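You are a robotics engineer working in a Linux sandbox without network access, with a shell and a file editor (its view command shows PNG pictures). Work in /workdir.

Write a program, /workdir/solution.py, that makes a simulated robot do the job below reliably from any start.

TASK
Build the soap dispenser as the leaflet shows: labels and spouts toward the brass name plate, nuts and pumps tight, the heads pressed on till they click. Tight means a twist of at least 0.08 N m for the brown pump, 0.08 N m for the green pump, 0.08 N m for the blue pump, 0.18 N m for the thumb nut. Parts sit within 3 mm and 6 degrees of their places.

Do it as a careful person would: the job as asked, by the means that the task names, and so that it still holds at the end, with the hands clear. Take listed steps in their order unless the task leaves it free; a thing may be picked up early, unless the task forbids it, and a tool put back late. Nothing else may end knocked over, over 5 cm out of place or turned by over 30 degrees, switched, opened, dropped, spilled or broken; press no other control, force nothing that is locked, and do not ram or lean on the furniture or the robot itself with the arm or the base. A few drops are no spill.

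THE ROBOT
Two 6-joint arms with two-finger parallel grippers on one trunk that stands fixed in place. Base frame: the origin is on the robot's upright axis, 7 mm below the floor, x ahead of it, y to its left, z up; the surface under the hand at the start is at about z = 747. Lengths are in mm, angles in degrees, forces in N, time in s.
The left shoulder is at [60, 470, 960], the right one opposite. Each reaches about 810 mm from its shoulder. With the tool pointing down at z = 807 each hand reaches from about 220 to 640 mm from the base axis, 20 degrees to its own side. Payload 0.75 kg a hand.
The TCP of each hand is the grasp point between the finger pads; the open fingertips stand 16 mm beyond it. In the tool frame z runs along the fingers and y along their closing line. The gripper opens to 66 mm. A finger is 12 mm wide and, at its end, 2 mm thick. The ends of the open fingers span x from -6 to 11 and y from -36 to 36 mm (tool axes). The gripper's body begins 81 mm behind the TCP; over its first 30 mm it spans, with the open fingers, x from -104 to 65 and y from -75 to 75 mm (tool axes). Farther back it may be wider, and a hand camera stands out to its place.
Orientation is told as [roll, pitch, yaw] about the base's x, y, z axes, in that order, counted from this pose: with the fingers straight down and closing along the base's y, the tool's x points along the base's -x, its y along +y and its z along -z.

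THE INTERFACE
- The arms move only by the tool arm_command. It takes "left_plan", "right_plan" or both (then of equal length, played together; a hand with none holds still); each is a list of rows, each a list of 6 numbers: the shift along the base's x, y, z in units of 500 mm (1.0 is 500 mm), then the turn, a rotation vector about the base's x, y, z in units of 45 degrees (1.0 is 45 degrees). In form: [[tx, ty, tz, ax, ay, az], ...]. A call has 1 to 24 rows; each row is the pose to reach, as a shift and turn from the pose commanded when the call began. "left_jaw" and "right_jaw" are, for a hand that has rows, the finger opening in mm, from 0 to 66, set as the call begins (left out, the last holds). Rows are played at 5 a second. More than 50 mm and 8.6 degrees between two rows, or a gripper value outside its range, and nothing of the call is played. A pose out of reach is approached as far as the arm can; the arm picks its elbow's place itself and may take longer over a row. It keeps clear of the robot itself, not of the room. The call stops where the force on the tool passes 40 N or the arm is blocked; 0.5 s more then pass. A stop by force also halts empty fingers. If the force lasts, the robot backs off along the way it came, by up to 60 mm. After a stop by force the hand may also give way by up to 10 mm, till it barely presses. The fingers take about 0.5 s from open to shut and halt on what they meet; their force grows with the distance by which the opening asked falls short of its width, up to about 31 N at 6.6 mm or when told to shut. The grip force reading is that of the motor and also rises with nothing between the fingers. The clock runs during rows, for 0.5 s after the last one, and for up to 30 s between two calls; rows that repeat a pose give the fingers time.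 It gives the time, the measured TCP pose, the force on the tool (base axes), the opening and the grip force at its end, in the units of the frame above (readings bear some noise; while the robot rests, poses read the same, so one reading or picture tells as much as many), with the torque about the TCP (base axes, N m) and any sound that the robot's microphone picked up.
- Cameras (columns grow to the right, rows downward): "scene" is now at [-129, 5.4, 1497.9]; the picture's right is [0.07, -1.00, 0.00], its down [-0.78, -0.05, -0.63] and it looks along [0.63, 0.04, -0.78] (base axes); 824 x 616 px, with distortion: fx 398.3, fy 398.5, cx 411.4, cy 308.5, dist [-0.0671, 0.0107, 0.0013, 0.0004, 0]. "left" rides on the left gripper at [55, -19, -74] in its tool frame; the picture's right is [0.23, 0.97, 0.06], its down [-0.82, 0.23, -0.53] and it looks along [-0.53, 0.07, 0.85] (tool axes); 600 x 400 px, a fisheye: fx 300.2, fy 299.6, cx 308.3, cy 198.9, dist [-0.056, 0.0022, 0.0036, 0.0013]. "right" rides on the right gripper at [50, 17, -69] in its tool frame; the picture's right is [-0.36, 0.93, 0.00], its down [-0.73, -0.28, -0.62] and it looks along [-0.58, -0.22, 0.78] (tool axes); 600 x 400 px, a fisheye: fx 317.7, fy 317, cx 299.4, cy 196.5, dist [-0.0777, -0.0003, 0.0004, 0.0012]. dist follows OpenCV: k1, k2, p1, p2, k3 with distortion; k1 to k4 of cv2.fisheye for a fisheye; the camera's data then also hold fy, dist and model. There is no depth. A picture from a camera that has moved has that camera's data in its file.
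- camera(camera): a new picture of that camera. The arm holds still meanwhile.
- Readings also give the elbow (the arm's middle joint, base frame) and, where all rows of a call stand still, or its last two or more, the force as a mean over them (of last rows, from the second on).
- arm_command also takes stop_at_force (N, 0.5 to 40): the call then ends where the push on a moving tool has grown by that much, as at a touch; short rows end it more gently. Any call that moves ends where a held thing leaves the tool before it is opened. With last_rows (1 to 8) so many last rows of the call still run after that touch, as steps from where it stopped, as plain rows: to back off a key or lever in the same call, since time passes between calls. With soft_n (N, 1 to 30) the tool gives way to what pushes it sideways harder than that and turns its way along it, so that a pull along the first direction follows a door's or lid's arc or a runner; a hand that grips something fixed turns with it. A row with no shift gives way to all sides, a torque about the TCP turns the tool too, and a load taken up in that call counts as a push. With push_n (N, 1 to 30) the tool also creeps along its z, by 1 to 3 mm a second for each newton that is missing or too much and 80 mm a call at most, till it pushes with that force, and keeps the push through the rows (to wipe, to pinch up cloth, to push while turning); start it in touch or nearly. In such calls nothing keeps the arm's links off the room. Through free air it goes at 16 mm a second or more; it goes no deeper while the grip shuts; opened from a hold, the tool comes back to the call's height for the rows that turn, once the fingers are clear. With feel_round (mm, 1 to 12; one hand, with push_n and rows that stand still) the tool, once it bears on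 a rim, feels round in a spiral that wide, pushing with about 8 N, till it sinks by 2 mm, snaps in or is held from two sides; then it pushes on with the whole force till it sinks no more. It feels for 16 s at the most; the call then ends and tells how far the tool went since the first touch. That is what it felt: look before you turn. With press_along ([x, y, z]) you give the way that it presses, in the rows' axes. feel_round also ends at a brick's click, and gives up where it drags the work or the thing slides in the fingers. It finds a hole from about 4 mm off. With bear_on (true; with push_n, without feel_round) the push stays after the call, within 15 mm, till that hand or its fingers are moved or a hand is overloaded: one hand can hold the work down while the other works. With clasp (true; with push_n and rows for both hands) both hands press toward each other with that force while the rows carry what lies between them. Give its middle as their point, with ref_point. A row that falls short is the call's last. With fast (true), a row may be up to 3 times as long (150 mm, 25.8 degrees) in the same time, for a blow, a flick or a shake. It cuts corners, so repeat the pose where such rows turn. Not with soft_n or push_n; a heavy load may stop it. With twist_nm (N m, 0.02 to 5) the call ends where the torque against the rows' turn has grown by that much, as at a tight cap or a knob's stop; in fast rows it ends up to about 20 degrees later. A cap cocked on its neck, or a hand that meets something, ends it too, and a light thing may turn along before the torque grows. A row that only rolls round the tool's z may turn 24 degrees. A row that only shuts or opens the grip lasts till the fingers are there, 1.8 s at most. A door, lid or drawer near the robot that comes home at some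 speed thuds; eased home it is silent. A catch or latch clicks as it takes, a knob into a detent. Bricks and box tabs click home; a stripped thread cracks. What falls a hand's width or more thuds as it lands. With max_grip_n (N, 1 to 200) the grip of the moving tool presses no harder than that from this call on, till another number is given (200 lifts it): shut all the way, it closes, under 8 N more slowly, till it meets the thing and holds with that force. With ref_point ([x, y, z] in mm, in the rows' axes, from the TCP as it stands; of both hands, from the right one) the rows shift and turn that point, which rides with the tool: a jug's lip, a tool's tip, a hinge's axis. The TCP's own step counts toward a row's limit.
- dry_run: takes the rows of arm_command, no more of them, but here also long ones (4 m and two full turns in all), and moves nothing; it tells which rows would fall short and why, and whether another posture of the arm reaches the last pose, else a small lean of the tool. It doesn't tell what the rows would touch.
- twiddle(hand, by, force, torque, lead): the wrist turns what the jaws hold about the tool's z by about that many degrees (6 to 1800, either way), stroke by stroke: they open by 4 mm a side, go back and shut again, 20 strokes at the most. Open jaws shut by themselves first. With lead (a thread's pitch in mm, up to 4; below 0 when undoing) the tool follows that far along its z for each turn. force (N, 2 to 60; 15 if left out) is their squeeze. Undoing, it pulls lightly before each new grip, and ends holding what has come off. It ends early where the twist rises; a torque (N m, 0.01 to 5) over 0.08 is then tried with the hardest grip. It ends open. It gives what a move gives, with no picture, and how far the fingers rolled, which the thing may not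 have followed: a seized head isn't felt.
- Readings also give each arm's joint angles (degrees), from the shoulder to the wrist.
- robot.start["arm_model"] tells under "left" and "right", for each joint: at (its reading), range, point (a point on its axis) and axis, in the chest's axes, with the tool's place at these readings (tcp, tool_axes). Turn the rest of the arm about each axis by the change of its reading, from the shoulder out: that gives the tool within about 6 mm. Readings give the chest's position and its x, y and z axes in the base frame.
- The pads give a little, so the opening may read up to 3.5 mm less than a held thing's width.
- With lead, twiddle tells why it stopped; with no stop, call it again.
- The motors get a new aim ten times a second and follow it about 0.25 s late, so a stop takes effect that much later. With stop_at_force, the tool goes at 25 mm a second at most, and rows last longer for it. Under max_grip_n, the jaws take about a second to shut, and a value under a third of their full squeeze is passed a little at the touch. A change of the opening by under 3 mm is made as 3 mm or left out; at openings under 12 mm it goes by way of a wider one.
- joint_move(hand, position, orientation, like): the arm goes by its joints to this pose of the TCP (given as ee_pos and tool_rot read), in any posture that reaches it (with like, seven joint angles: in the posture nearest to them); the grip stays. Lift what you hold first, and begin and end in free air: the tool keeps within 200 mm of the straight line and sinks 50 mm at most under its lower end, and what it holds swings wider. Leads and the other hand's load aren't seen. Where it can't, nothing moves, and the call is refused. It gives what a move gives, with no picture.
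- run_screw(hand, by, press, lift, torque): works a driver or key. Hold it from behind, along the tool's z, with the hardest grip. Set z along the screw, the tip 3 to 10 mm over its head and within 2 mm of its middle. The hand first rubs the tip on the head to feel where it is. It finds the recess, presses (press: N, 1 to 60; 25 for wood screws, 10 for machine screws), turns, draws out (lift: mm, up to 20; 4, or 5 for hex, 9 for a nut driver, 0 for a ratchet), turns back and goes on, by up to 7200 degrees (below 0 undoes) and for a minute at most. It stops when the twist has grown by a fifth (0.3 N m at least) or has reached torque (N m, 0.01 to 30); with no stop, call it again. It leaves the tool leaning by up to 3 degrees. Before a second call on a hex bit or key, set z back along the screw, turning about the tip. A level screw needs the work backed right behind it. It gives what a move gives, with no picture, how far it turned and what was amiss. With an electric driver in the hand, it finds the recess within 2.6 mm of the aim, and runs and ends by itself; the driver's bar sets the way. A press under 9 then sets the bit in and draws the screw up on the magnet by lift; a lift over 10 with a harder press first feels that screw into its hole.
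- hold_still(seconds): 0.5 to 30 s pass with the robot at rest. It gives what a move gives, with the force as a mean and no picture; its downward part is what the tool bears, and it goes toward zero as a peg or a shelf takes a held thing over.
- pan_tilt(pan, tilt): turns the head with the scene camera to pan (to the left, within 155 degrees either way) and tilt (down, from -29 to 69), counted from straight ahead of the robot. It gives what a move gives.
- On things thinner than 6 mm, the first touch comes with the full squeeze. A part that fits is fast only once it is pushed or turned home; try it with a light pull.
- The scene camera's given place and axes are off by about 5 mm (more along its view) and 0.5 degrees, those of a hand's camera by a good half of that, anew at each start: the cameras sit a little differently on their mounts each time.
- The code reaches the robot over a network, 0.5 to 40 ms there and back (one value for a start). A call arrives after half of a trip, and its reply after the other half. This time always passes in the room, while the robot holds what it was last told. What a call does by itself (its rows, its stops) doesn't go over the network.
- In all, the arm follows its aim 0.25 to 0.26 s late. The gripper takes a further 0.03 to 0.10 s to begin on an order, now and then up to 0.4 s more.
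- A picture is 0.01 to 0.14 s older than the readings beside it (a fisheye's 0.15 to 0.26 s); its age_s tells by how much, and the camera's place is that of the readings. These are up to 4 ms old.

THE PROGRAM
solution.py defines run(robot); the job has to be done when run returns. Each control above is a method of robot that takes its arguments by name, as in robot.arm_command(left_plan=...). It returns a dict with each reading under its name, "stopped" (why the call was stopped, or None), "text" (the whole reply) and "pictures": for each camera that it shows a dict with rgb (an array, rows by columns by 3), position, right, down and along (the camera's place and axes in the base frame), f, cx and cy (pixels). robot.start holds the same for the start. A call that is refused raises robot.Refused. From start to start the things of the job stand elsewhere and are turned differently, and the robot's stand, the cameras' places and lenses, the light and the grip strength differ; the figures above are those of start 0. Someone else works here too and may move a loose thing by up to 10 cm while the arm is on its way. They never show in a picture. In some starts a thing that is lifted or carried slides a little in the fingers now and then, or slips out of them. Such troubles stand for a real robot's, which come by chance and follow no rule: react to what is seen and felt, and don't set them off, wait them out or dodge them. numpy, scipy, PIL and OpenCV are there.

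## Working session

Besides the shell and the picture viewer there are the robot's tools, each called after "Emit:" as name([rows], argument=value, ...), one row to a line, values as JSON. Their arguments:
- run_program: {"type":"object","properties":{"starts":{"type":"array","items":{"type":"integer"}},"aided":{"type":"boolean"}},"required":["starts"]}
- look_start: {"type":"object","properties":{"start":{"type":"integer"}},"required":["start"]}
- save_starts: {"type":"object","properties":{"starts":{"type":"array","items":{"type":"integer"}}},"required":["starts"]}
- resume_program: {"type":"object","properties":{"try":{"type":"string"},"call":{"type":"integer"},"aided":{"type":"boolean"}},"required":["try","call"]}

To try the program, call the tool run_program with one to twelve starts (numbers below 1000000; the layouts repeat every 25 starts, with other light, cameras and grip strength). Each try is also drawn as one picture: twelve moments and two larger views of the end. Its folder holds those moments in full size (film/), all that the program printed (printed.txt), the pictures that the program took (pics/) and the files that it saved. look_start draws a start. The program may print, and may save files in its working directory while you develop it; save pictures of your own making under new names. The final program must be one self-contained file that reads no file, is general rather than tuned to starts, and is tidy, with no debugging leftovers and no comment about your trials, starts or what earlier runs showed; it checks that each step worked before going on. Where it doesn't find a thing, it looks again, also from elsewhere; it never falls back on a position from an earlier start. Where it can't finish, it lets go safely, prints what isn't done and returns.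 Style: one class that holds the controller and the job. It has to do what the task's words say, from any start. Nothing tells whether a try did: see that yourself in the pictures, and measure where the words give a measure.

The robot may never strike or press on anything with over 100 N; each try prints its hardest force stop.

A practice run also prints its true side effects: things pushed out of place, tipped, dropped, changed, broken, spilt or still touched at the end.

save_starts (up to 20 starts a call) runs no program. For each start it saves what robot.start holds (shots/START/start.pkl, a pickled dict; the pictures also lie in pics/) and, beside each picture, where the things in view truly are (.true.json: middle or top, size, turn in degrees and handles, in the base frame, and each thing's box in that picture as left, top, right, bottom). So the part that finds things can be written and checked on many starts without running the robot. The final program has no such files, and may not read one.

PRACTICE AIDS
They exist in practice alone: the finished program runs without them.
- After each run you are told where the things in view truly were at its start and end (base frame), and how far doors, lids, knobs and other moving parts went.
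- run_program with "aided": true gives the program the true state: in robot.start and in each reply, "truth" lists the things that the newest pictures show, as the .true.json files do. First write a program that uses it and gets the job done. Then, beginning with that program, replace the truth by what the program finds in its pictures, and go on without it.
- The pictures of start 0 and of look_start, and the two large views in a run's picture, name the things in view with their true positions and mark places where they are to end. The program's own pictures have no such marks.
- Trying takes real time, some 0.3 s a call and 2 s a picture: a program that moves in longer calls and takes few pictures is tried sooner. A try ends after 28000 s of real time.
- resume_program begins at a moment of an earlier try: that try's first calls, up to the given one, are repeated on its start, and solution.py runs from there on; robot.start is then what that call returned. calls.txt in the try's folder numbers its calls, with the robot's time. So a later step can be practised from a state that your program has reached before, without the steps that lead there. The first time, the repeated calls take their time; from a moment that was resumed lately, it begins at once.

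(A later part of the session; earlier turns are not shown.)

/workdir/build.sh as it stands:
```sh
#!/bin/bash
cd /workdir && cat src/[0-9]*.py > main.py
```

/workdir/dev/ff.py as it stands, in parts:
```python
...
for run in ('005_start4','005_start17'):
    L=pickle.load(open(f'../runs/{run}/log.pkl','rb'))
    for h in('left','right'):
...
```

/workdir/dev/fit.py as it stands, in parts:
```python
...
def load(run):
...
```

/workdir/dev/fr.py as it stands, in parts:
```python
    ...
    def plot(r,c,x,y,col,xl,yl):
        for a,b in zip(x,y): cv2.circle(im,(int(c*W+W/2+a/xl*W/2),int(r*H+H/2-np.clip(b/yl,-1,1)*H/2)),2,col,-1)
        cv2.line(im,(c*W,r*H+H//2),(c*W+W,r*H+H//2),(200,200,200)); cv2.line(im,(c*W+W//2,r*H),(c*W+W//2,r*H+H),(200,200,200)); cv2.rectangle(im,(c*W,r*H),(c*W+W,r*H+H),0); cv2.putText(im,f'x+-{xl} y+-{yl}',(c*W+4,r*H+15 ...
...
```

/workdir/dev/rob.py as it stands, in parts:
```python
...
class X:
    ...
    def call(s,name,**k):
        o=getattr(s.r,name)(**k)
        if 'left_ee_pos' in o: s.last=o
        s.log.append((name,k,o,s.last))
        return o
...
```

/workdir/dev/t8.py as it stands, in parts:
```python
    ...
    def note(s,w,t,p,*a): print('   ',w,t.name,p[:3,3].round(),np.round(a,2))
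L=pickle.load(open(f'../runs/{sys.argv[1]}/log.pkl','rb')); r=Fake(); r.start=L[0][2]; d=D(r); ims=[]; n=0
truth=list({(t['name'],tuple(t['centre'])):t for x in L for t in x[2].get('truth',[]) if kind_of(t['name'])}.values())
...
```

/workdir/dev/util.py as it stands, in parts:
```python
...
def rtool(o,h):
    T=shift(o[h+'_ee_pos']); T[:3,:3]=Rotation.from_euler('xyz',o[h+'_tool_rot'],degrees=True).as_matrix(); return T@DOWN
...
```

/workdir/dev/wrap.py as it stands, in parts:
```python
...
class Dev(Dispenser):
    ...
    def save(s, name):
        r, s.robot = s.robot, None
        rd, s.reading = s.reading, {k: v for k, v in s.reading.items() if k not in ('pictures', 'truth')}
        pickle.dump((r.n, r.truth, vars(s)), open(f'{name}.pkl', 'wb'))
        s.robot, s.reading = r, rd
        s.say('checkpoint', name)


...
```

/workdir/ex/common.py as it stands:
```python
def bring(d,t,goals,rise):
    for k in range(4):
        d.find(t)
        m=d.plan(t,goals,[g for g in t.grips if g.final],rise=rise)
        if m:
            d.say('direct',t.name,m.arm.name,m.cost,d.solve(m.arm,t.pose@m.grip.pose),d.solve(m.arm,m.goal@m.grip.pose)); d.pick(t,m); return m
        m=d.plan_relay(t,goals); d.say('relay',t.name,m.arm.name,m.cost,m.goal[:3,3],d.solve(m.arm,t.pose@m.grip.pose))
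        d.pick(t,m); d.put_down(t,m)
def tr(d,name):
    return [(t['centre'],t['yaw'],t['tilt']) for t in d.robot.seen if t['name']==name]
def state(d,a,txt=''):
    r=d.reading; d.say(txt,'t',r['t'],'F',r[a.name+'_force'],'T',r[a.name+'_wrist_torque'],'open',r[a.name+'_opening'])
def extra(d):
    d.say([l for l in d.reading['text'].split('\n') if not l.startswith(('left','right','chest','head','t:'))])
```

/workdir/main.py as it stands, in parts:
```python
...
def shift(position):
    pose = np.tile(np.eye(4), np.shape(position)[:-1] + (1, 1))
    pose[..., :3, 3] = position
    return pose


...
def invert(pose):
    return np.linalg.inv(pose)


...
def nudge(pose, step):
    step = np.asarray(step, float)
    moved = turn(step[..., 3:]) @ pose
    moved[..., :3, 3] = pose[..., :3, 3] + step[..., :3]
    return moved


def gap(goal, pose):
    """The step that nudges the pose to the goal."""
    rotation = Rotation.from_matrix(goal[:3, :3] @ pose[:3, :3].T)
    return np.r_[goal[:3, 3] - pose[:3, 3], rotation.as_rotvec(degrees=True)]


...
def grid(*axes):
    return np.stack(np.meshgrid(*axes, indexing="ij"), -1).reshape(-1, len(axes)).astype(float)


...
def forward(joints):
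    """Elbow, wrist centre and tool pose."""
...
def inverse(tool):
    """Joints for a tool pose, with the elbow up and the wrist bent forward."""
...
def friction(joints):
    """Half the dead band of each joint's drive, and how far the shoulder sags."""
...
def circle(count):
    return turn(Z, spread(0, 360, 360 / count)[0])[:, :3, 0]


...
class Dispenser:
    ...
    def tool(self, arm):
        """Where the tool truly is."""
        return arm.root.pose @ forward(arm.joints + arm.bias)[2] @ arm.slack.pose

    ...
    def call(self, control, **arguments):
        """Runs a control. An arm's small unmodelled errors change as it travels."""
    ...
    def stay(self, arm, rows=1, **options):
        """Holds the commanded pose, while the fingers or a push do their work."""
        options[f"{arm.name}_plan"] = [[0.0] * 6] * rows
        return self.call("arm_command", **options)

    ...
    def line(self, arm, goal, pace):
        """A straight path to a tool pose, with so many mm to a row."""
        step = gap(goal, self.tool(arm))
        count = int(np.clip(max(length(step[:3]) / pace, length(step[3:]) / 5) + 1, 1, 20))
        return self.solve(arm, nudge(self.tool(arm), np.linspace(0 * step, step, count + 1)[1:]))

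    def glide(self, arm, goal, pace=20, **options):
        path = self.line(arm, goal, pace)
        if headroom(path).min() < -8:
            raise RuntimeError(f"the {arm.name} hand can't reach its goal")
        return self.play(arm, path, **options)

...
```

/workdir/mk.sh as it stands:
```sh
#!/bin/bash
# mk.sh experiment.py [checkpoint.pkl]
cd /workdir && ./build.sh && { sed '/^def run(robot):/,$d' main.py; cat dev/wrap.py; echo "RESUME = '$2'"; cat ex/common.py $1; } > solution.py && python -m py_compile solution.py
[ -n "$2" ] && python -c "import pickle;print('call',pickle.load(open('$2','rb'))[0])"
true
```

Emit:
resume_program(try="012_start0", call=44, aided=true)

```text
start 0: the program ran to its end; ended at 287 s after 85 calls; force stops 0; side effects: ds bottle blue is still touched; picture: runs/014_start0/film.png
truly, at the start (base frame, mm): dispenser base middle [348.0, 108.0, 808.0], turned -5.0 degrees; brown bottle middle [417.0, 459.0, 808.0], turned 147.0 degrees; green bottle middle [421.0, 290.0, 808.0], turned -147.0 degrees; blue bottle middle [572.0, 447.0, 808.0], turned -36.0 degrees; lock bar middle [282.0, 335.0, 764.0], turned 100.0 degrees; brown pump middle [465.0, -198.0, 763.0], turned -68.0 degrees; brown pump head middle [305.0, -47.0, 757.0], turned -154.0 degrees; green pump middle [419.0, -451.0, 763.0], turned -59.0 degrees; green pump head middle [502.0, -112.0, 757.0], turned 89.0 degrees; blue pump middle [446.0, 5.0, 763.0], turned -32.0 degrees; blue pump head middle [374.0, -153.0, 757.0], turned -75.0 degrees; thumb nut middle [256.0, -210.0, 755.0], turned -4.0 degrees; thumb nut middle [597.0, -96.0, 755.0], turned -38.0 degrees; pump stand middle [560.0, -246.0, 802.0], turned -70.0 degrees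; bar rest middle [284.0, 331.0, 754.0], turned -79.0 degrees; leaflet middle [654.0, 155.0, 879.0], turned -82.0 degrees
truly, at the end (base frame, mm): dispenser base middle [346.0, 116.0, 808.0], turned -2.0 degrees; brown bottle middle [417.0, 459.0, 808.0], turned 147.0 degrees; green bottle middle [421.0, 290.0, 808.0], turned -147.0 degrees; blue bottle middle [404.0, 111.0, 855.0], turned 0.0 degrees; lock bar middle [282.0, 335.0, 764.0], turned 100.0 degrees; brown pump middle [465.0, -198.0, 763.0], turned -68.0 degrees; brown pump head middle [305.0, -47.0, 757.0], turned -154.0 degrees; green pump middle [419.0, -451.0, 763.0], turned -59.0 degrees; green pump head middle [502.0, -112.0, 757.0], turned 89.0 degrees; blue pump middle [446.0, 5.0, 763.0], turned -32.0 degrees; blue pump head middle [374.0, -153.0, 757.0], turned -75.0 degrees; thumb nut middle [256.0, -210.0, 755.0], turned -4.0 degrees; thumb nut middle [597.0, -96.0, 755.0], turned -38.0 degrees; leaflet middle [654.0, 155.0, 879.0], turned -82.0 degrees; bar rest middle [284.0, 331.0, 754.0], turned -79.0 degrees; pump stand middle [560.0, -246.0, 802.0], turned -70.0 degrees
9, -6.4, 11.2] T [-0.27, -0.07, 0.0] open 46.9
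[81] rest [-0.54 -5.62 23.95 -2.9  -1.89  2.04]
[85]   jump blue bottle [82.57  2.28 -0.72  1.36 -0.39 -2.15 -0.61]
[85] left base:72 gB:65 bB:57 rP:60 bP:65 gH:78 bH:77
[88] before [ 2.6   0.46 26.72  0.14 -0.1   0.2 ]
[89] ['the left tool went since the first touch: [-5.6, 1.1, -2.2]']
[89]  t 198.0 F [-6.3, 2.9, 8.5] T [-0.49, -0.11, -0.05] open 46.9
[89] after [ 1.81 -4.71 22.78 -1.9  -1.53  0.26]
[90]  t 198.9 F [-6.5, 2.5, 8.3] T [-0.51, -0.11, -0.04] open 46.9
[90] rest [ 1.91 -4.49 22.77 -1.8  -1.52 -0.02]
[95]   jump blue bottle [49.48 -2.52  0.44  0.98  0.47  1.7   0.17]
[95] left base:72 gB:64 bB:54 rP:59 bP:67 gH:77 bH:78
[101] before [-0.51  3.68 26.19  0.28  0.16 -0.08]
[102] ['the left tool went since the first touch: [-3.5, 2.3, 0.7]']
[102]  t 228.9 F [-2.5, 2.3, 13.8] T [-0.09, -0.12, -0.08] open 46.9
[102] after [ 1.47  0.3   1.73 -2.51 -2.46 -0.63]
[103]  t 229.8 F [-2.3, 1.8, 14.1] T [-0.1, -0.13, -0.08] open 46.9
[103] rest [ 1.37  0.43  1.73 -2.41 -2.46 -0.71]
[108]   jump base [184.53  -2.36   4.76   0.5   -0.16  -0.14   1.71]
[108]   jump blue bottle [391.37   6.32  -0.95   1.36  -0.87  -4.91   0.1 ]
[108] left base:71 gB:63 bB:54 rP:58 bP:68 gH:77 bH:75
[110] before [-2.48 -2.17 26.31  0.07  0.14  0.48]
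[111] ['the left tool went since the first touch: [-5.9, 3.5, -1.1]']
[111]  t 254.8 F [-3.9, 1.4, 10.8] T [-0.53, -0.06, 0.0] open 46.9
[111] after [-5.41 -2.13 23.59 -1.93 -0.93  0.08]
[112]  t 255.7 F [-0.9, -2.3, 2.9] T [-0.22, -0.06, -0.07] open 46.9
[112] rest [-4.66  3.46 17.88 -1.12 -0.42 -0.12]
[116]   jump base [63.64 -0.14  2.76  0.21  0.12  0.04  1.01]
[116]   jump blue bottle [419.96   7.05  -1.47   1.62  -1.23  -4.95  -1.98]
[116] left base:68 gB:67 bB:52 rP:63 bP:66 gH:87 bH:72
[122] before [ 1.6   1.03 24.58  0.58  0.37  0.34]
[123] arm_command stopped: stopped in row 2 (left hand): it sank and bears again, or is held from two sides; the commanded pose is now the measured one
[123] ['the left tool went since the first touch: [0.2, 3.6, -23.1]', 'stopped in row 2 (left hand): it sank and bears again, or is held from two sides; the commanded pose is now the measured one']
[123]  t 281.9 F [0.3, -2.0, 4.3] T [-0.09, -0.11, -0.01] open 46.9
[123] after [ 6.52  0.46  1.16 -0.04 -0.2  -2.37]
[124]  t 282.8 F [2.1, -1.3, 5.2] T [0.0, -0.04, -0.03] open 46.9
[124] rest [ 6.52  0.36  1.16 -0.04 -0.2  -2.37]
[129] left base:77 gB:68 bB:42 bP:63 bH:76
calls 129 real 184 sim 287.5
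```

```bash
cd /workdir/dev; cat > t11.py <<'E'
from util import *
L=pickle.load(open(f'../runs/{sys.argv[1]}/log.pkl','rb')); a,b=int(sys.argv[2]),int(sys.argv[3])
S=shift([60,470,959.8]); C=None; q0=None
for n,name,k,o in L:
    if 'left_ee_pos' not in o or n<a-1 or n>b: continue
    T=invert(S)@rtool(o,'left'); q=inverse(T)
    if C is None: C=T.copy(); qc=q; q0=q; continue
    if 'left_plan' in k:
        r=np.array(k['left_plan'][-1])*np.repeat([500,45],3); C=nudge(C,r); q1=inverse(C)
        print(n,len(k['left_plan']),'dcmd',q1-qc,'dq',q-q0,'lag',q1-q); qc=q1; q0=q
print(friction(q))
E
python t11.py 013_start0 159 181
```

```text
160 2 dcmd [ 0.13 -0.96 -0.13 -0.09 -0.54 -0.07] dq [ 0.16  0.08  0.08 -0.23 -0.64  0.13] lag [-0.03 -1.03 -0.21  0.14  0.1  -0.2 ]
161 2 dcmd [-0.04 -0.7  -0.54  0.31  0.39 -0.18] dq [ 0.12 -0.   -0.37  0.22  0.15  0.05] lag [-0.19 -1.73 -0.38  0.23  0.34 -0.43]
162 2 dcmd [-0.16 -0.73  0.41 -0.29 -0.32 -0.26] dq [-0.   -0.04 -0.07 -0.01  0.09 -0.5 ] lag [-0.34 -2.42  0.09 -0.05 -0.07 -0.18]
163 2 dcmd [-0.14 -0.68  0.26 -0.09 -0.12  0.28] dq [-0.04 -0.66 -0.05 -0.15 -0.13  0.19] lag [-0.45 -2.44  0.4   0.02 -0.06 -0.1 ]
164 2 dcmd [-0.1  -0.09  0.43  0.29  0.03  0.11] dq [-0.05 -0.14  0.27  0.07 -0.06  0.04] lag [-0.51 -2.38  0.55  0.24  0.03 -0.03]
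166 2 dcmd [-0.11  1.39  1.62  0.07 -1.99  0.03] dq [-0.23  0.04  1.76 -0.03 -2.09  0.04] lag [-0.38 -1.04  0.41  0.34  0.13 -0.04]
167 2 dcmd [ 0.14  0.64 -0.48  0.1   0.32 -0.01] dq [-0.    0.01 -0.    0.   -0.    0.2 ] lag [-0.24 -0.42 -0.06  0.44  0.46 -0.25]
168 2 dcmd [ 0.12  0.64 -0.49  0.11  0.33 -0.2 ] dq [ 0.01  0.45  0.04  0.23 -0.   -0.05] lag [-0.12 -0.23 -0.59  0.32  0.78 -0.4 ]
169 2 dcmd [ 0.11  0.22 -0.59 -0.3   0.35 -0.17] dq [-0.04  0.37 -0.49  0.08  0.46 -0.37] lag [ 0.03 -0.38 -0.7  -0.05  0.67 -0.2 ]
170 2 dcmd [ 0.15 -0.9  -0.22 -0.2  -0.31  0.2 ] dq [ 0.16  0.01 -0.61 -0.15  0.18  0.09] lag [ 0.02 -1.3  -0.31 -0.11  0.19 -0.09]
171 2 dcmd [-0.02 -0.2   0.53 -0.01 -0.29  0.12] dq [ 0.03  0.05 -0.08 -0.15  0.04  0.07] lag [-0.03 -1.55  0.29  0.03 -0.13 -0.04]
173 2 dcmd [-0.14 -0.19  0.91  0.29 -0.69  0.05] dq [ 0.06 -0.02  0.8  -0.09 -0.85  0.11] lag [-0.23 -1.72  0.4   0.41  0.03 -0.11]
174 2 dcmd [-0.13 -0.13  0.05  0.22  0.37 -0.09] dq [-0.04  0.04  0.57  0.3  -0.33  0.08] lag [-0.31 -1.89 -0.13  0.33  0.73 -0.27]
175 2 dcmd [-0.09 -0.13 -0.57 -0.3   0.52 -0.16] dq [ 0.01 -0.02 -0.07 -0.06  0.73 -0.08] lag [-0.41 -2.   -0.62  0.09  0.52 -0.36]
176 2 dcmd [-0.09 -0.1  -0.49  0.03 -0.35 -0.07] dq [-0.15 -0.05 -0.13 -0.08 -0.17 -0.13] lag [-0.34 -2.05 -0.98  0.21  0.35 -0.29]
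177 2 dcmd [ 0.14 -0.06 -0.34  0.25  0.    0.13] dq [-0.05  0.01 -0.47  0.07 -0.04 -0.09] lag [-0.15 -2.12 -0.86  0.39  0.39 -0.07]
178 2 dcmd [ 0.12 -0.14  0.51 -0.06  0.03  0.15] dq [ 0.02 -0.41  0.08 -0.08 -0.31  0.04] lag [-0.04 -1.86 -0.42  0.41  0.73  0.04]
179 5 dcmd [ 0.05  1.6   1.41 -0.05 -1.98  0.08] dq [ 0.11  0.06  1.24  0.05 -1.66  0.14] lag [-0.1  -0.32 -0.26  0.31  0.4  -0.03]
180 7 dcmd [-0.02  1.02  1.26 -0.03 -2.26 -0.  ] dq [ 0.29 -0.05  0.31 -0.03 -1.39  0.14] lag [-0.4   0.75  0.68  0.31 -0.47 -0.17]
181 10 dcmd [-0.01  0.97  0.95 -0.01 -1.91  0.01] dq [ 0.27 -0.44  0.92  0.21 -2.26 -0.52] lag [-0.69  2.17  0.72  0.09 -0.11  0.36]
(array([0.07, 0.49, 0.24, 0.15, 0.17, 0.06]), array([0.  , 1.46, 0.  , 0.  , 0.  , 0.  ]))
```

```bash
cd /workdir; grep checkpoint runs/014_start0/printed.txt; cat > ex/e3.py <<'E'
def experiment(d):
    a=d.arms[0]; d.glide(a,shift(Z*40)@d.tool(a),6); d.stay(a,2)
    qc=a.joints.copy(); R=[]
    def step(dq,rows=1,hold=0):
        nonlocal qc
        s=gap(forward(qc+dq)[2],forward(qc)[2])/np.repeat([500,45],3); qc=qc+dq
        d.call('arm_command',left_plan=[s.tolist()]*rows); q1=a.joints.copy()
        if hold: d.call('hold_still',seconds=hold)
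        R.append(np.r_[qc,q1,a.joints,d.reading['left_joint angles']])
    unitq=np.array([.05,.2,.12,.08,-.1,.05])
    for sgn,n,rows,hold in ((1,20,1,1.5),(-1,25,1,1.5),(1,25,1,0),(-1,25,3,0)):
        for i in range(n): step(sgn*unitq,rows,hold)
    np.save('R.npy',np.array(R))
E
./mk.sh ex/e3.py /workdir/runs/014_start0/hover.pkl
```

```text
[73] checkpoint hover
call 73
```

Emit:
resume_program(try="014_start0", call=73)

```text
start 0: the program ran to its end; ended at 319 s after 142 calls; force stops 0; side effects: ds bottle blue is still touched; picture: runs/015_start0/film.png
truly, at the start (base frame, mm): dispenser base middle [348.0, 108.0, 808.0], turned -5.0 degrees; brown bottle middle [417.0, 459.0, 808.0], turned 147.0 degrees; green bottle middle [421.0, 290.0, 808.0], turned -147.0 degrees; blue bottle middle [572.0, 447.0, 808.0], turned -36.0 degrees; lock bar middle [282.0, 335.0, 764.0], turned 100.0 degrees; brown pump middle [465.0, -198.0, 763.0], turned -68.0 degrees; brown pump head middle [305.0, -47.0, 757.0], turned -154.0 degrees; green pump middle [419.0, -451.0, 763.0], turned -59.0 degrees; green pump head middle [502.0, -112.0, 757.0], turned 89.0 degrees; blue pump middle [446.0, 5.0, 763.0], turned -32.0 degrees; blue pump head middle [374.0, -153.0, 757.0], turned -75.0 degrees; thumb nut middle [256.0, -210.0, 755.0], turned -4.0 degrees; thumb nut middle [597.0, -96.0, 755.0], turned -38.0 degrees; pump stand middle [560.0, -246.0, 802.0], turned -70.0 degrees; bar rest middle [284.0, 331.0, 754.0], turned -79.0 degrees; leaflet middle [654.0, 155.0, 879.0], turned -82.0 degrees
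truly, at the end (base frame, mm): dispenser base middle [348.0, 108.0, 808.0], turned -5.0 degrees; brown bottle middle [417.0, 459.0, 808.0], turned 147.0 degrees; green bottle middle [421.0, 290.0, 808.0], turned -147.0 degrees; blue bottle middle [412.0, 94.0, 907.0], turned -5.0 degrees; lock bar middle [282.0, 335.0, 764.0], turned 100.0 degrees; brown pump middle [465.0, -198.0, 763.0], turned -68.0 degrees; brown pump head middle [305.0, -47.0, 757.0], turned -154.0 degrees; green pump middle [419.0, -451.0, 763.0], turned -59.0 degrees; green pump head middle [502.0, -112.0, 757.0], turned 89.0 degrees; blue pump middle [446.0, 5.0, 763.0], turned -32.0 degrees; blue pump head middle [374.0, -153.0, 757.0], turned -75.0 degrees; thumb nut middle [256.0, -210.0, 755.0], turned -4.0 degrees; thumb nut middle [597.0, -96.0, 755.0], turned -38.0 degrees; leaflet middle [654.0, 155.0, 879.0], turned -82.0 degrees; bar rest middle [284.0, 331.0, 754.0], turned -79.0 degrees; pump stand middle [560.0, -246.0, 802.0], turned -70.0 degrees
calls 215 real 129 sim 318.6
```

```bash
cd /workdir; cat > dev/t12.py <<'E'
import numpy as np,sys,matplotlib; matplotlib.use('Agg'); import matplotlib.pyplot as P
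R=np.load(sys.argv[1]); f,A=P.subplots(2,6,figsize=(18,8))
for j in range(6):
    A[0,j].plot(R[:,j]-R[0,j],'k'); A[0,j].plot(R[:,6+j]-R[0,j],'r.-'); A[0,j].plot(R[:,12+j]-R[0,j],'b.'); A[1,j].plot(R[:,j]-R[:,6+j],'r.-'); A[1,j].plot(R[:,j]-R[:,12+j],'b.'); A[1,j].grid()
P.tight_layout(); P.savefig('v/a.png',dpi=80)
E
python dev/t12.py $(ls -d runs/* | tail -1)/R.npy
```

```text
Traceback (most recent call last):
  File "/workdir/dev/t12.py", line 1, in <module>
    import numpy as np,sys,matplotlib; matplotlib.use('Agg'); import matplotlib.pyplot as P
    ^^^^^^^^^^^^^^^^^^^^^^^^^^^^^^^^^
ModuleNotFoundError: No module named 'matplotlib'
```

```bash
cd /workdir; cat > dev/plot.py <<'E'
import numpy as np,cv2
def panel(series,W=500,H=300,title=''):
    im=np.full((H,W,3),255,np.uint8); cols=[(0,0,0),(0,0,255),(255,0,0),(0,160,0),(200,0,200),(0,160,200)]
    S=[np.c_[np.arange(len(s)),s] if np.ndim(s)==1 else np.array(s) for s in series]; A=np.vstack(S); lo,hi=A.min(0),A.max(0)+1e-9
    f=lambda p:np.c_[40+(p[:,0]-lo[0])/(hi[0]-lo[0])*(W-50),H-15-(p[:,1]-lo[1])/(hi[1]-lo[1])*(H-30)].astype(int)
    for y in np.linspace(lo[1],hi[1],5):
        p=f(np.array([[lo[0],y]]))[0]; cv2.line(im,(40,p[1]),(W,p[1]),(220,220,220)); cv2.putText(im,'%.2f'%y,(0,p[1]+4),0,.38,(0,0,0))
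    for s,c in zip(S,cols):
        p=f(s); cv2.polylines(im,[p],False,c,1,cv2.LINE_AA)
        for q in p: cv2.circle(im,tuple(q),2,c,-1)
    cv2.putText(im,title+'  x %.1f..%.1f'%(lo[0],hi[0]),(50,12),0,.45,(0,0,0)); return im
def save(ims,cols,out='/workdir/v/a.png'):
    while len(ims)%cols: ims.append(ims[0]*0)
    cv2.imwrite(out,np.vstack([np.hstack(ims[i:i+cols]) for i in range(0,len(ims),cols)]))
E
cat > dev/t12.py <<'E'
import sys; from plot import *
R=np.load(sys.argv[1])
save([panel([R[:,j]-R[:,6+j],R[:,j]-R[:,12+j]],title=f'lag j{j}') for j in range(6)],3)
E
cd dev; python t12.py ../runs/015_start0/R.npy
```

```text
(no output)
```

View /workdir/v/a.png

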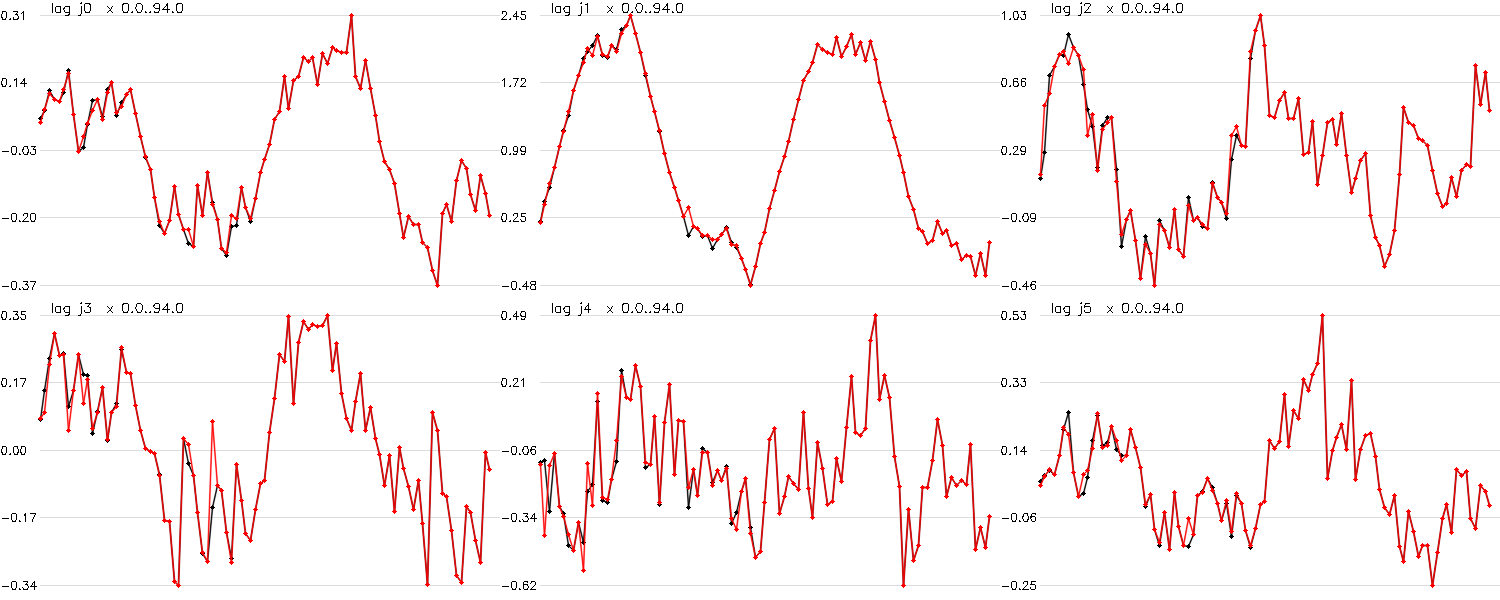

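```bash
cd /workdir/dev; cat > t13.py <<'E'
from util import *; from plot import *
R=np.load(sys.argv[1]); J=R[:,18:][:,[0,1,3,4,5,6]]*[-1,1,1,1,1,1]
print(R[0,12:18],J[0])
ims=[panel([R[:,j]-R[0,j],R[:,12+j]-R[0,j],(J[:,j]-J[0,j])*np.sign(np.corrcoef(J[:,j],R[:,12+j])[0,1])+R[0,12+j]-R[0,j]],W=750,title=f'j{j}') for j in range(6)]
save(ims,2)
E
python t13.py ../runs/015_start0/R.npy
```

```text
[-49.63  37.92  68.49   7.76  65.33 129.97] [ -49.7   26.6   79.8   -7.8   65.3 -130. ]
```

View /workdir/v/a.png

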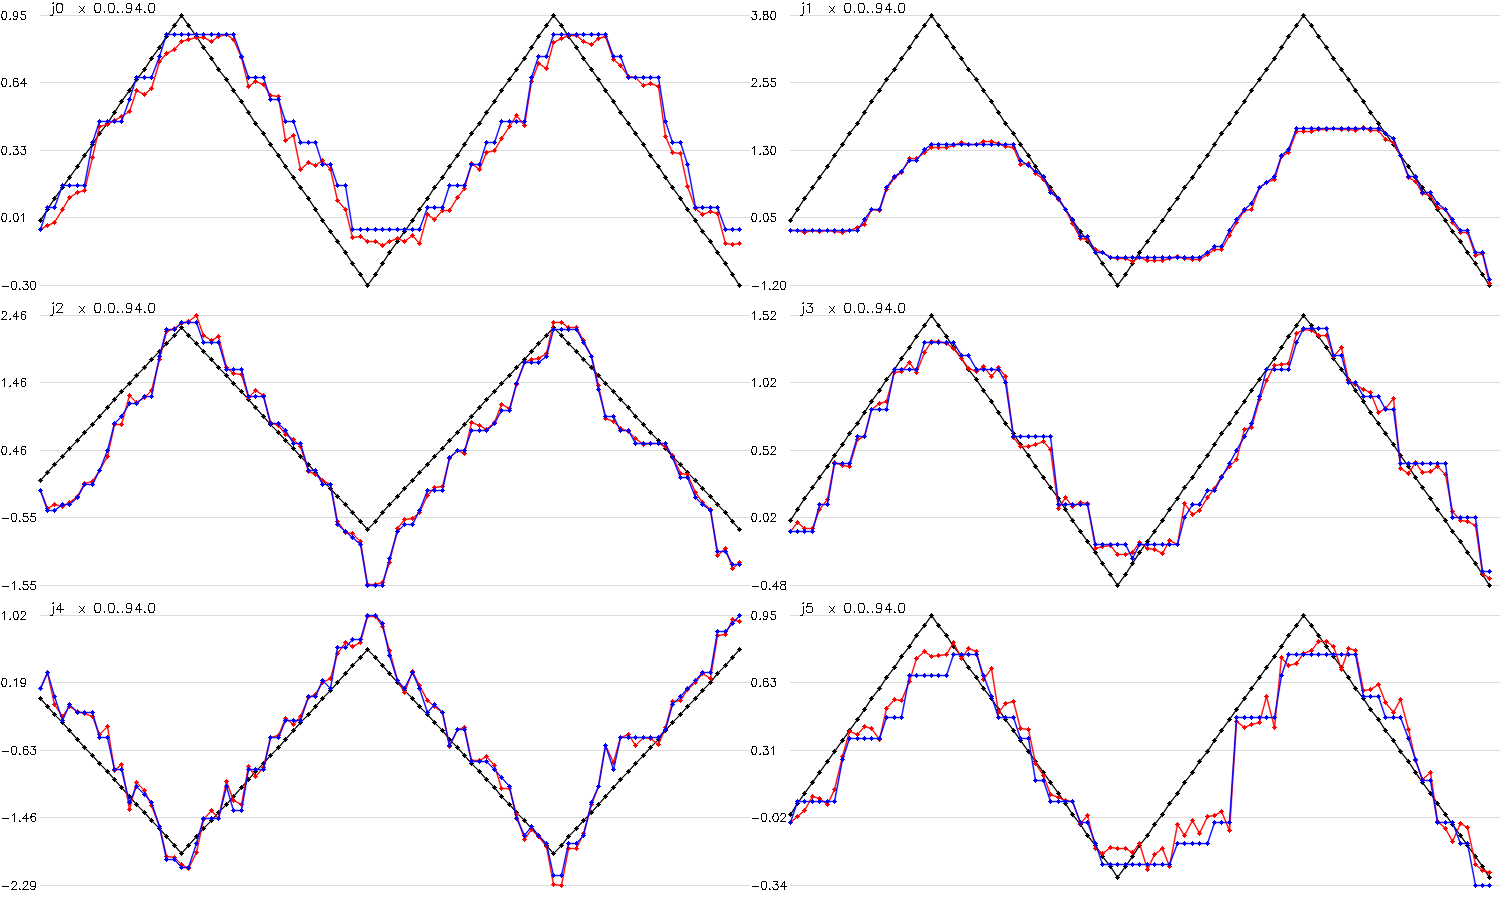

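```bash
cd /workdir/dev; cat > t14.py <<'E'
from util import *; from plot import *
D=[]
for run,a,b in (('015_start0',76,999),('013_start0',159,181)):
  L=pickle.load(open(f'../runs/{run}/log.pkl','rb')); S=shift([60,470,959.8]); C=None; E=[]
  for n,name,k,o in L:
    if 'left_ee_pos' not in o or n<a-1 or n>b: continue
    T=invert(S)@rtool(o,'left'); q=inverse(T)
    if C is None: C=forward(q+[0,-2.4,0,0,0,0])[2]; continue
    if 'left_plan' in k:
        C=nudge(C,np.array(k['left_plan'][-1])*np.repeat([500,45],3))
        J=np.array([gap(forward(q+.01*e)[2],T)-gap(forward(q)[2],T) for e in np.eye(6)])/.01; J[:,:3]*=180/np.pi/1000
        E.append(np.r_[inverse(C)-q,-J@np.r_[o['left_force'],o['left_wrist_torque']]])
  D.append(np.array(E))
save([panel([E[:,[j,6+j]] for E in D],title=f'tau vs lag j{j}') for j in range(6)],3)
E
python t14.py
```

```text
(no output)
```

View /workdir/v/a.png

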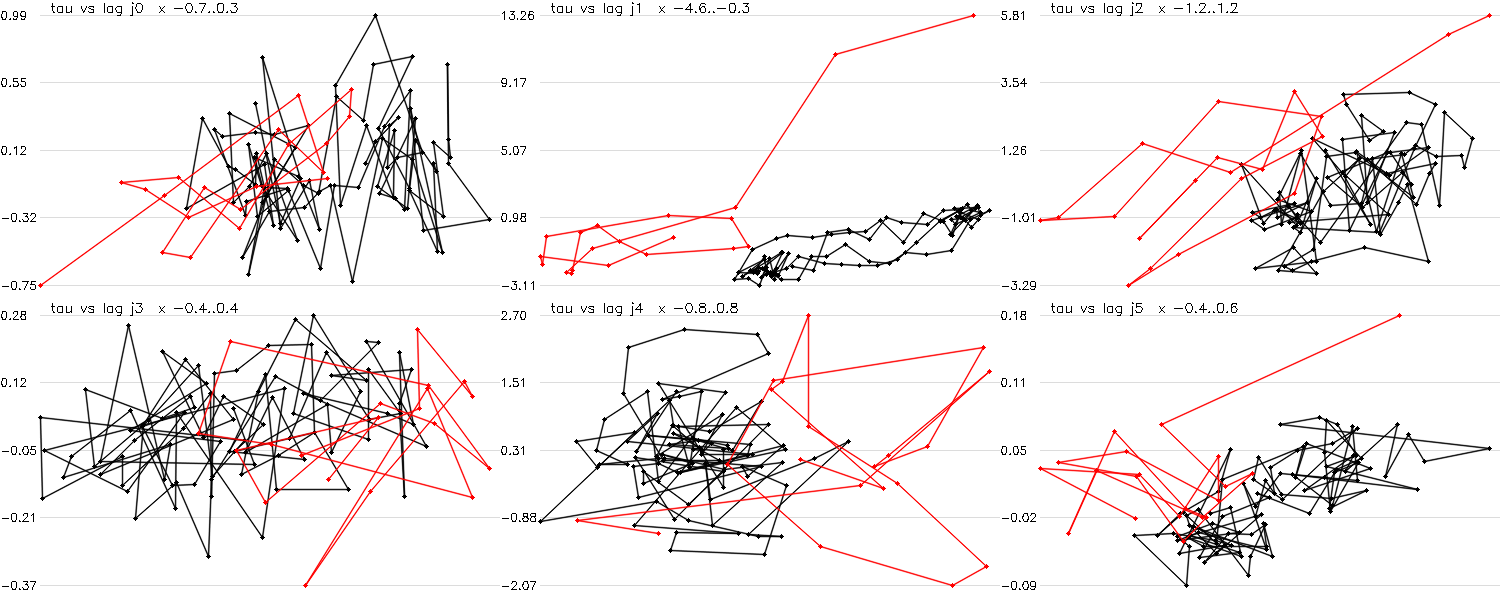

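```bash
cd /workdir; cat > ex/e3.py <<'E'
def experiment(d):
    a=d.arms[0]; d.glide(a,shift(Z*30)@d.tool(a),6); d.stay(a,2)
    def series(name,rows,n=10,**k):
        Q=[]
        for i in range(n):
            d.call('arm_command',left_plan=[(np.array(r)/np.repeat([500,45],3)).tolist() for r in rows],**k); Q.append(np.array(d.reading['left_joint angles'])[[0,1,3,4,5,6]])
        Q=np.array(Q); print(name); print((Q-Q[0]).T.round(1))
    series('zero',[[0]*6])
    series('tiny',[[0,0,1e-3,0,0,0]])
    series('small',[[0,0,.2,0,0,0]])
    series('there and back',[[0,0,2,0,0,0],[0]*6,[0]*6])
    series('far and back',[[0,0,15,0,0,0],[0,0,15,0,0,0],[0,0,10,0,0,0],[0,0,5,0,0,0],[0]*6,[0]*6])
    series('zero',[[0]*6]*5)
E
./mk.sh ex/e3.py /workdir/runs/014_start0/hover.pkl
```

```text
call 73
```

Emit:
resume_program(try="014_start0", call=73)

```text
start 0: the program ran to its end; ended at 215 s after 62 calls; force stops 0; side effects: ds bottle blue is still touched; picture: runs/016_start0/film.png
truly, at the start (base frame, mm): dispenser base middle [348.0, 108.0, 808.0], turned -5.0 degrees; brown bottle middle [417.0, 459.0, 808.0], turned 147.0 degrees; green bottle middle [421.0, 290.0, 808.0], turned -147.0 degrees; blue bottle middle [572.0, 447.0, 808.0], turned -36.0 degrees; lock bar middle [282.0, 335.0, 764.0], turned 100.0 degrees; brown pump middle [465.0, -198.0, 763.0], turned -68.0 degrees; brown pump head middle [305.0, -47.0, 757.0], turned -154.0 degrees; green pump middle [419.0, -451.0, 763.0], turned -59.0 degrees; green pump head middle [502.0, -112.0, 757.0], turned 89.0 degrees; blue pump middle [446.0, 5.0, 763.0], turned -32.0 degrees; blue pump head middle [374.0, -153.0, 757.0], turned -75.0 degrees; thumb nut middle [256.0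, -210.0, 755.0], turned -4.0 degrees; thumb nut middle [597.0, -96.0, 755.0], turned -38.0 degrees; pump stand middle [560.0, -246.0, 802.0], turned -70.0 degrees; bar rest middle [284.0, 331.0, 754.0], turned -79.0 degrees; leaflet middle [654.0, 155.0, 879.0], turned -82.0 degrees
truly, at the end (base frame, mm): dispenser base middle [348.0, 108.0, 808.0], turned -5.0 degrees; brown bottle middle [417.0, 459.0, 808.0], turned 147.0 degrees; green bottle middle [421.0, 290.0, 808.0], turned -147.0 degrees; blue bottle middle [412.0, 96.0, 896.0], turned -5.0 degrees; lock bar middle [282.0, 335.0, 764.0], turned 100.0 degrees; brown pump middle [465.0, -198.0, 763.0], turned -68.0 degrees; brown pump head middle [305.0, -47.0, 757.0], turned -154.0 degrees; green pump middle [419.0, -451.0, 763.0], turned -59.0 degrees; green pump head middle [502.0, -112.0, 757.0], turned 89.0 degrees; blue pump middle [446.0, 5.0, 763.0], turned -32.0 degrees; blue pump head middle [374.0, -153.0, 757.0], turned -75.0 degrees; thumb nut middle [256.0, -210.0, 755.0], turned -4.0 degrees; thumb nut middle [597.0, -96.0, 755.0], turned -38.0 degrees; leaflet middle [654.0, 155.0, 879.0], turned -82.0 degrees; bar rest middle [284.0, 331.0, 754.0], turned -79.0 degrees; pump stand middle [560.0, -246.0, 802.0], turned -70.0 degrees
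zero
[[0. 0. 0. 0. 0. 0. 0. 0. 0. 0.]
 [0. 0. 0. 0. 0. 0. 0. 0. 0. 0.]
 [0. 0. 0. 0. 0. 0. 0. 0. 0. 0.]
 [0. 0. 0. 0. 0. 0. 0. 0. 0. 0.]
 [0. 0. 0. 0. 0. 0. 0. 0. 0. 0.]
 [0. 0. 0. 0. 0. 0. 0. 0. 0. 0.]]
tiny
[[0. 0. 0. 0. 0. 0. 0. 0. 0. 0.]
 [0. 0. 0. 0. 0. 0. 0. 0. 0. 0.]
 [0. 0. 0. 0. 0. 0. 0. 0. 0. 0.]
 [0. 0. 0. 0. 0. 0. 0. 0. 0. 0.]
 [0. 0. 0. 0. 0. 0. 0. 0. 0. 0.]
 [0. 0. 0. 0. 0. 0. 0. 0. 0. 0.]]
small
[[ 0.   0.   0.   0.   0.   0.   0.   0.   0.   0. ]
 [ 0.   0.   0.   0.   0.  -0.1 -0.1 -0.1 -0.1 -0.1]
 [ 0.  -0.1 -0.1 -0.2 -0.2 -0.2 -0.2 -0.2 -0.3 -0.3]
 [ 0.   0.   0.   0.   0.   0.   0.   0.   0.   0. ]
 [ 0.   0.1  0.1  0.2  0.3  0.3  0.3  0.3  0.3  0.3]
 [ 0.  -0.1 -0.1 -0.1 -0.1 -0.1 -0.1 -0.1 -0.1 -0.1]]
there and back
[[ 0.   0.   0.   0.   0.   0.   0.   0.   0.   0. ]
 [ 0.  -0.1 -0.2 -0.2 -0.2 -0.2 -0.2 -0.2 -0.2 -0.2]
 [ 0.   0.   0.   0.   0.   0.   0.   0.   0.   0. ]
 [ 0.   0.   0.   0.   0.   0.   0.   0.   0.   0. ]
 [ 0.   0.   0.   0.   0.   0.   0.   0.1  0.2  0.2]
 [ 0.   0.   0.   0.   0.   0.   0.   0.   0.   0. ]]
far and back
[[ 0.   0.   0.  -0.1 -0.1 -0.1 -0.1 -0.1 -0.1 -0.1]
 [ 0.   0.   0.   0.   0.  -0.3 -0.5 -0.5 -0.5 -0.5]
 [ 0.   0.3  0.4  0.4  0.6  0.7  0.4  0.8  1.1  1. ]
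 [ 0.   0.   0.   0.   0.   0.  -0.1 -0.1 -0.2 -0.2]
 [ 0.  -0.1 -0.1 -0.3 -0.4 -0.2 -0.2 -0.5 -0.6 -0.4]
 [ 0.   0.1  0.1 -0.1  0.  -0.1  0.4  0.5  0.6  0.6]]
zero
[[0. 0. 0. 0. 0. 0. 0. 0. 0. 0.]
 [0. 0. 0. 0. 0. 0. 0. 0. 0. 0.]
 [0. 0. 0. 0. 0. 0. 0. 0. 0. 0.]
 [0. 0. 0. 0. 0. 0. 0. 0. 0. 0.]
 [0. 0. 0. 0. 0. 0. 0. 0. 0. 0.]
 [0. 0. 0. 0. 0. 0. 0. 0. 0. 0.]]
calls 135 real 50 sim 215.2
```

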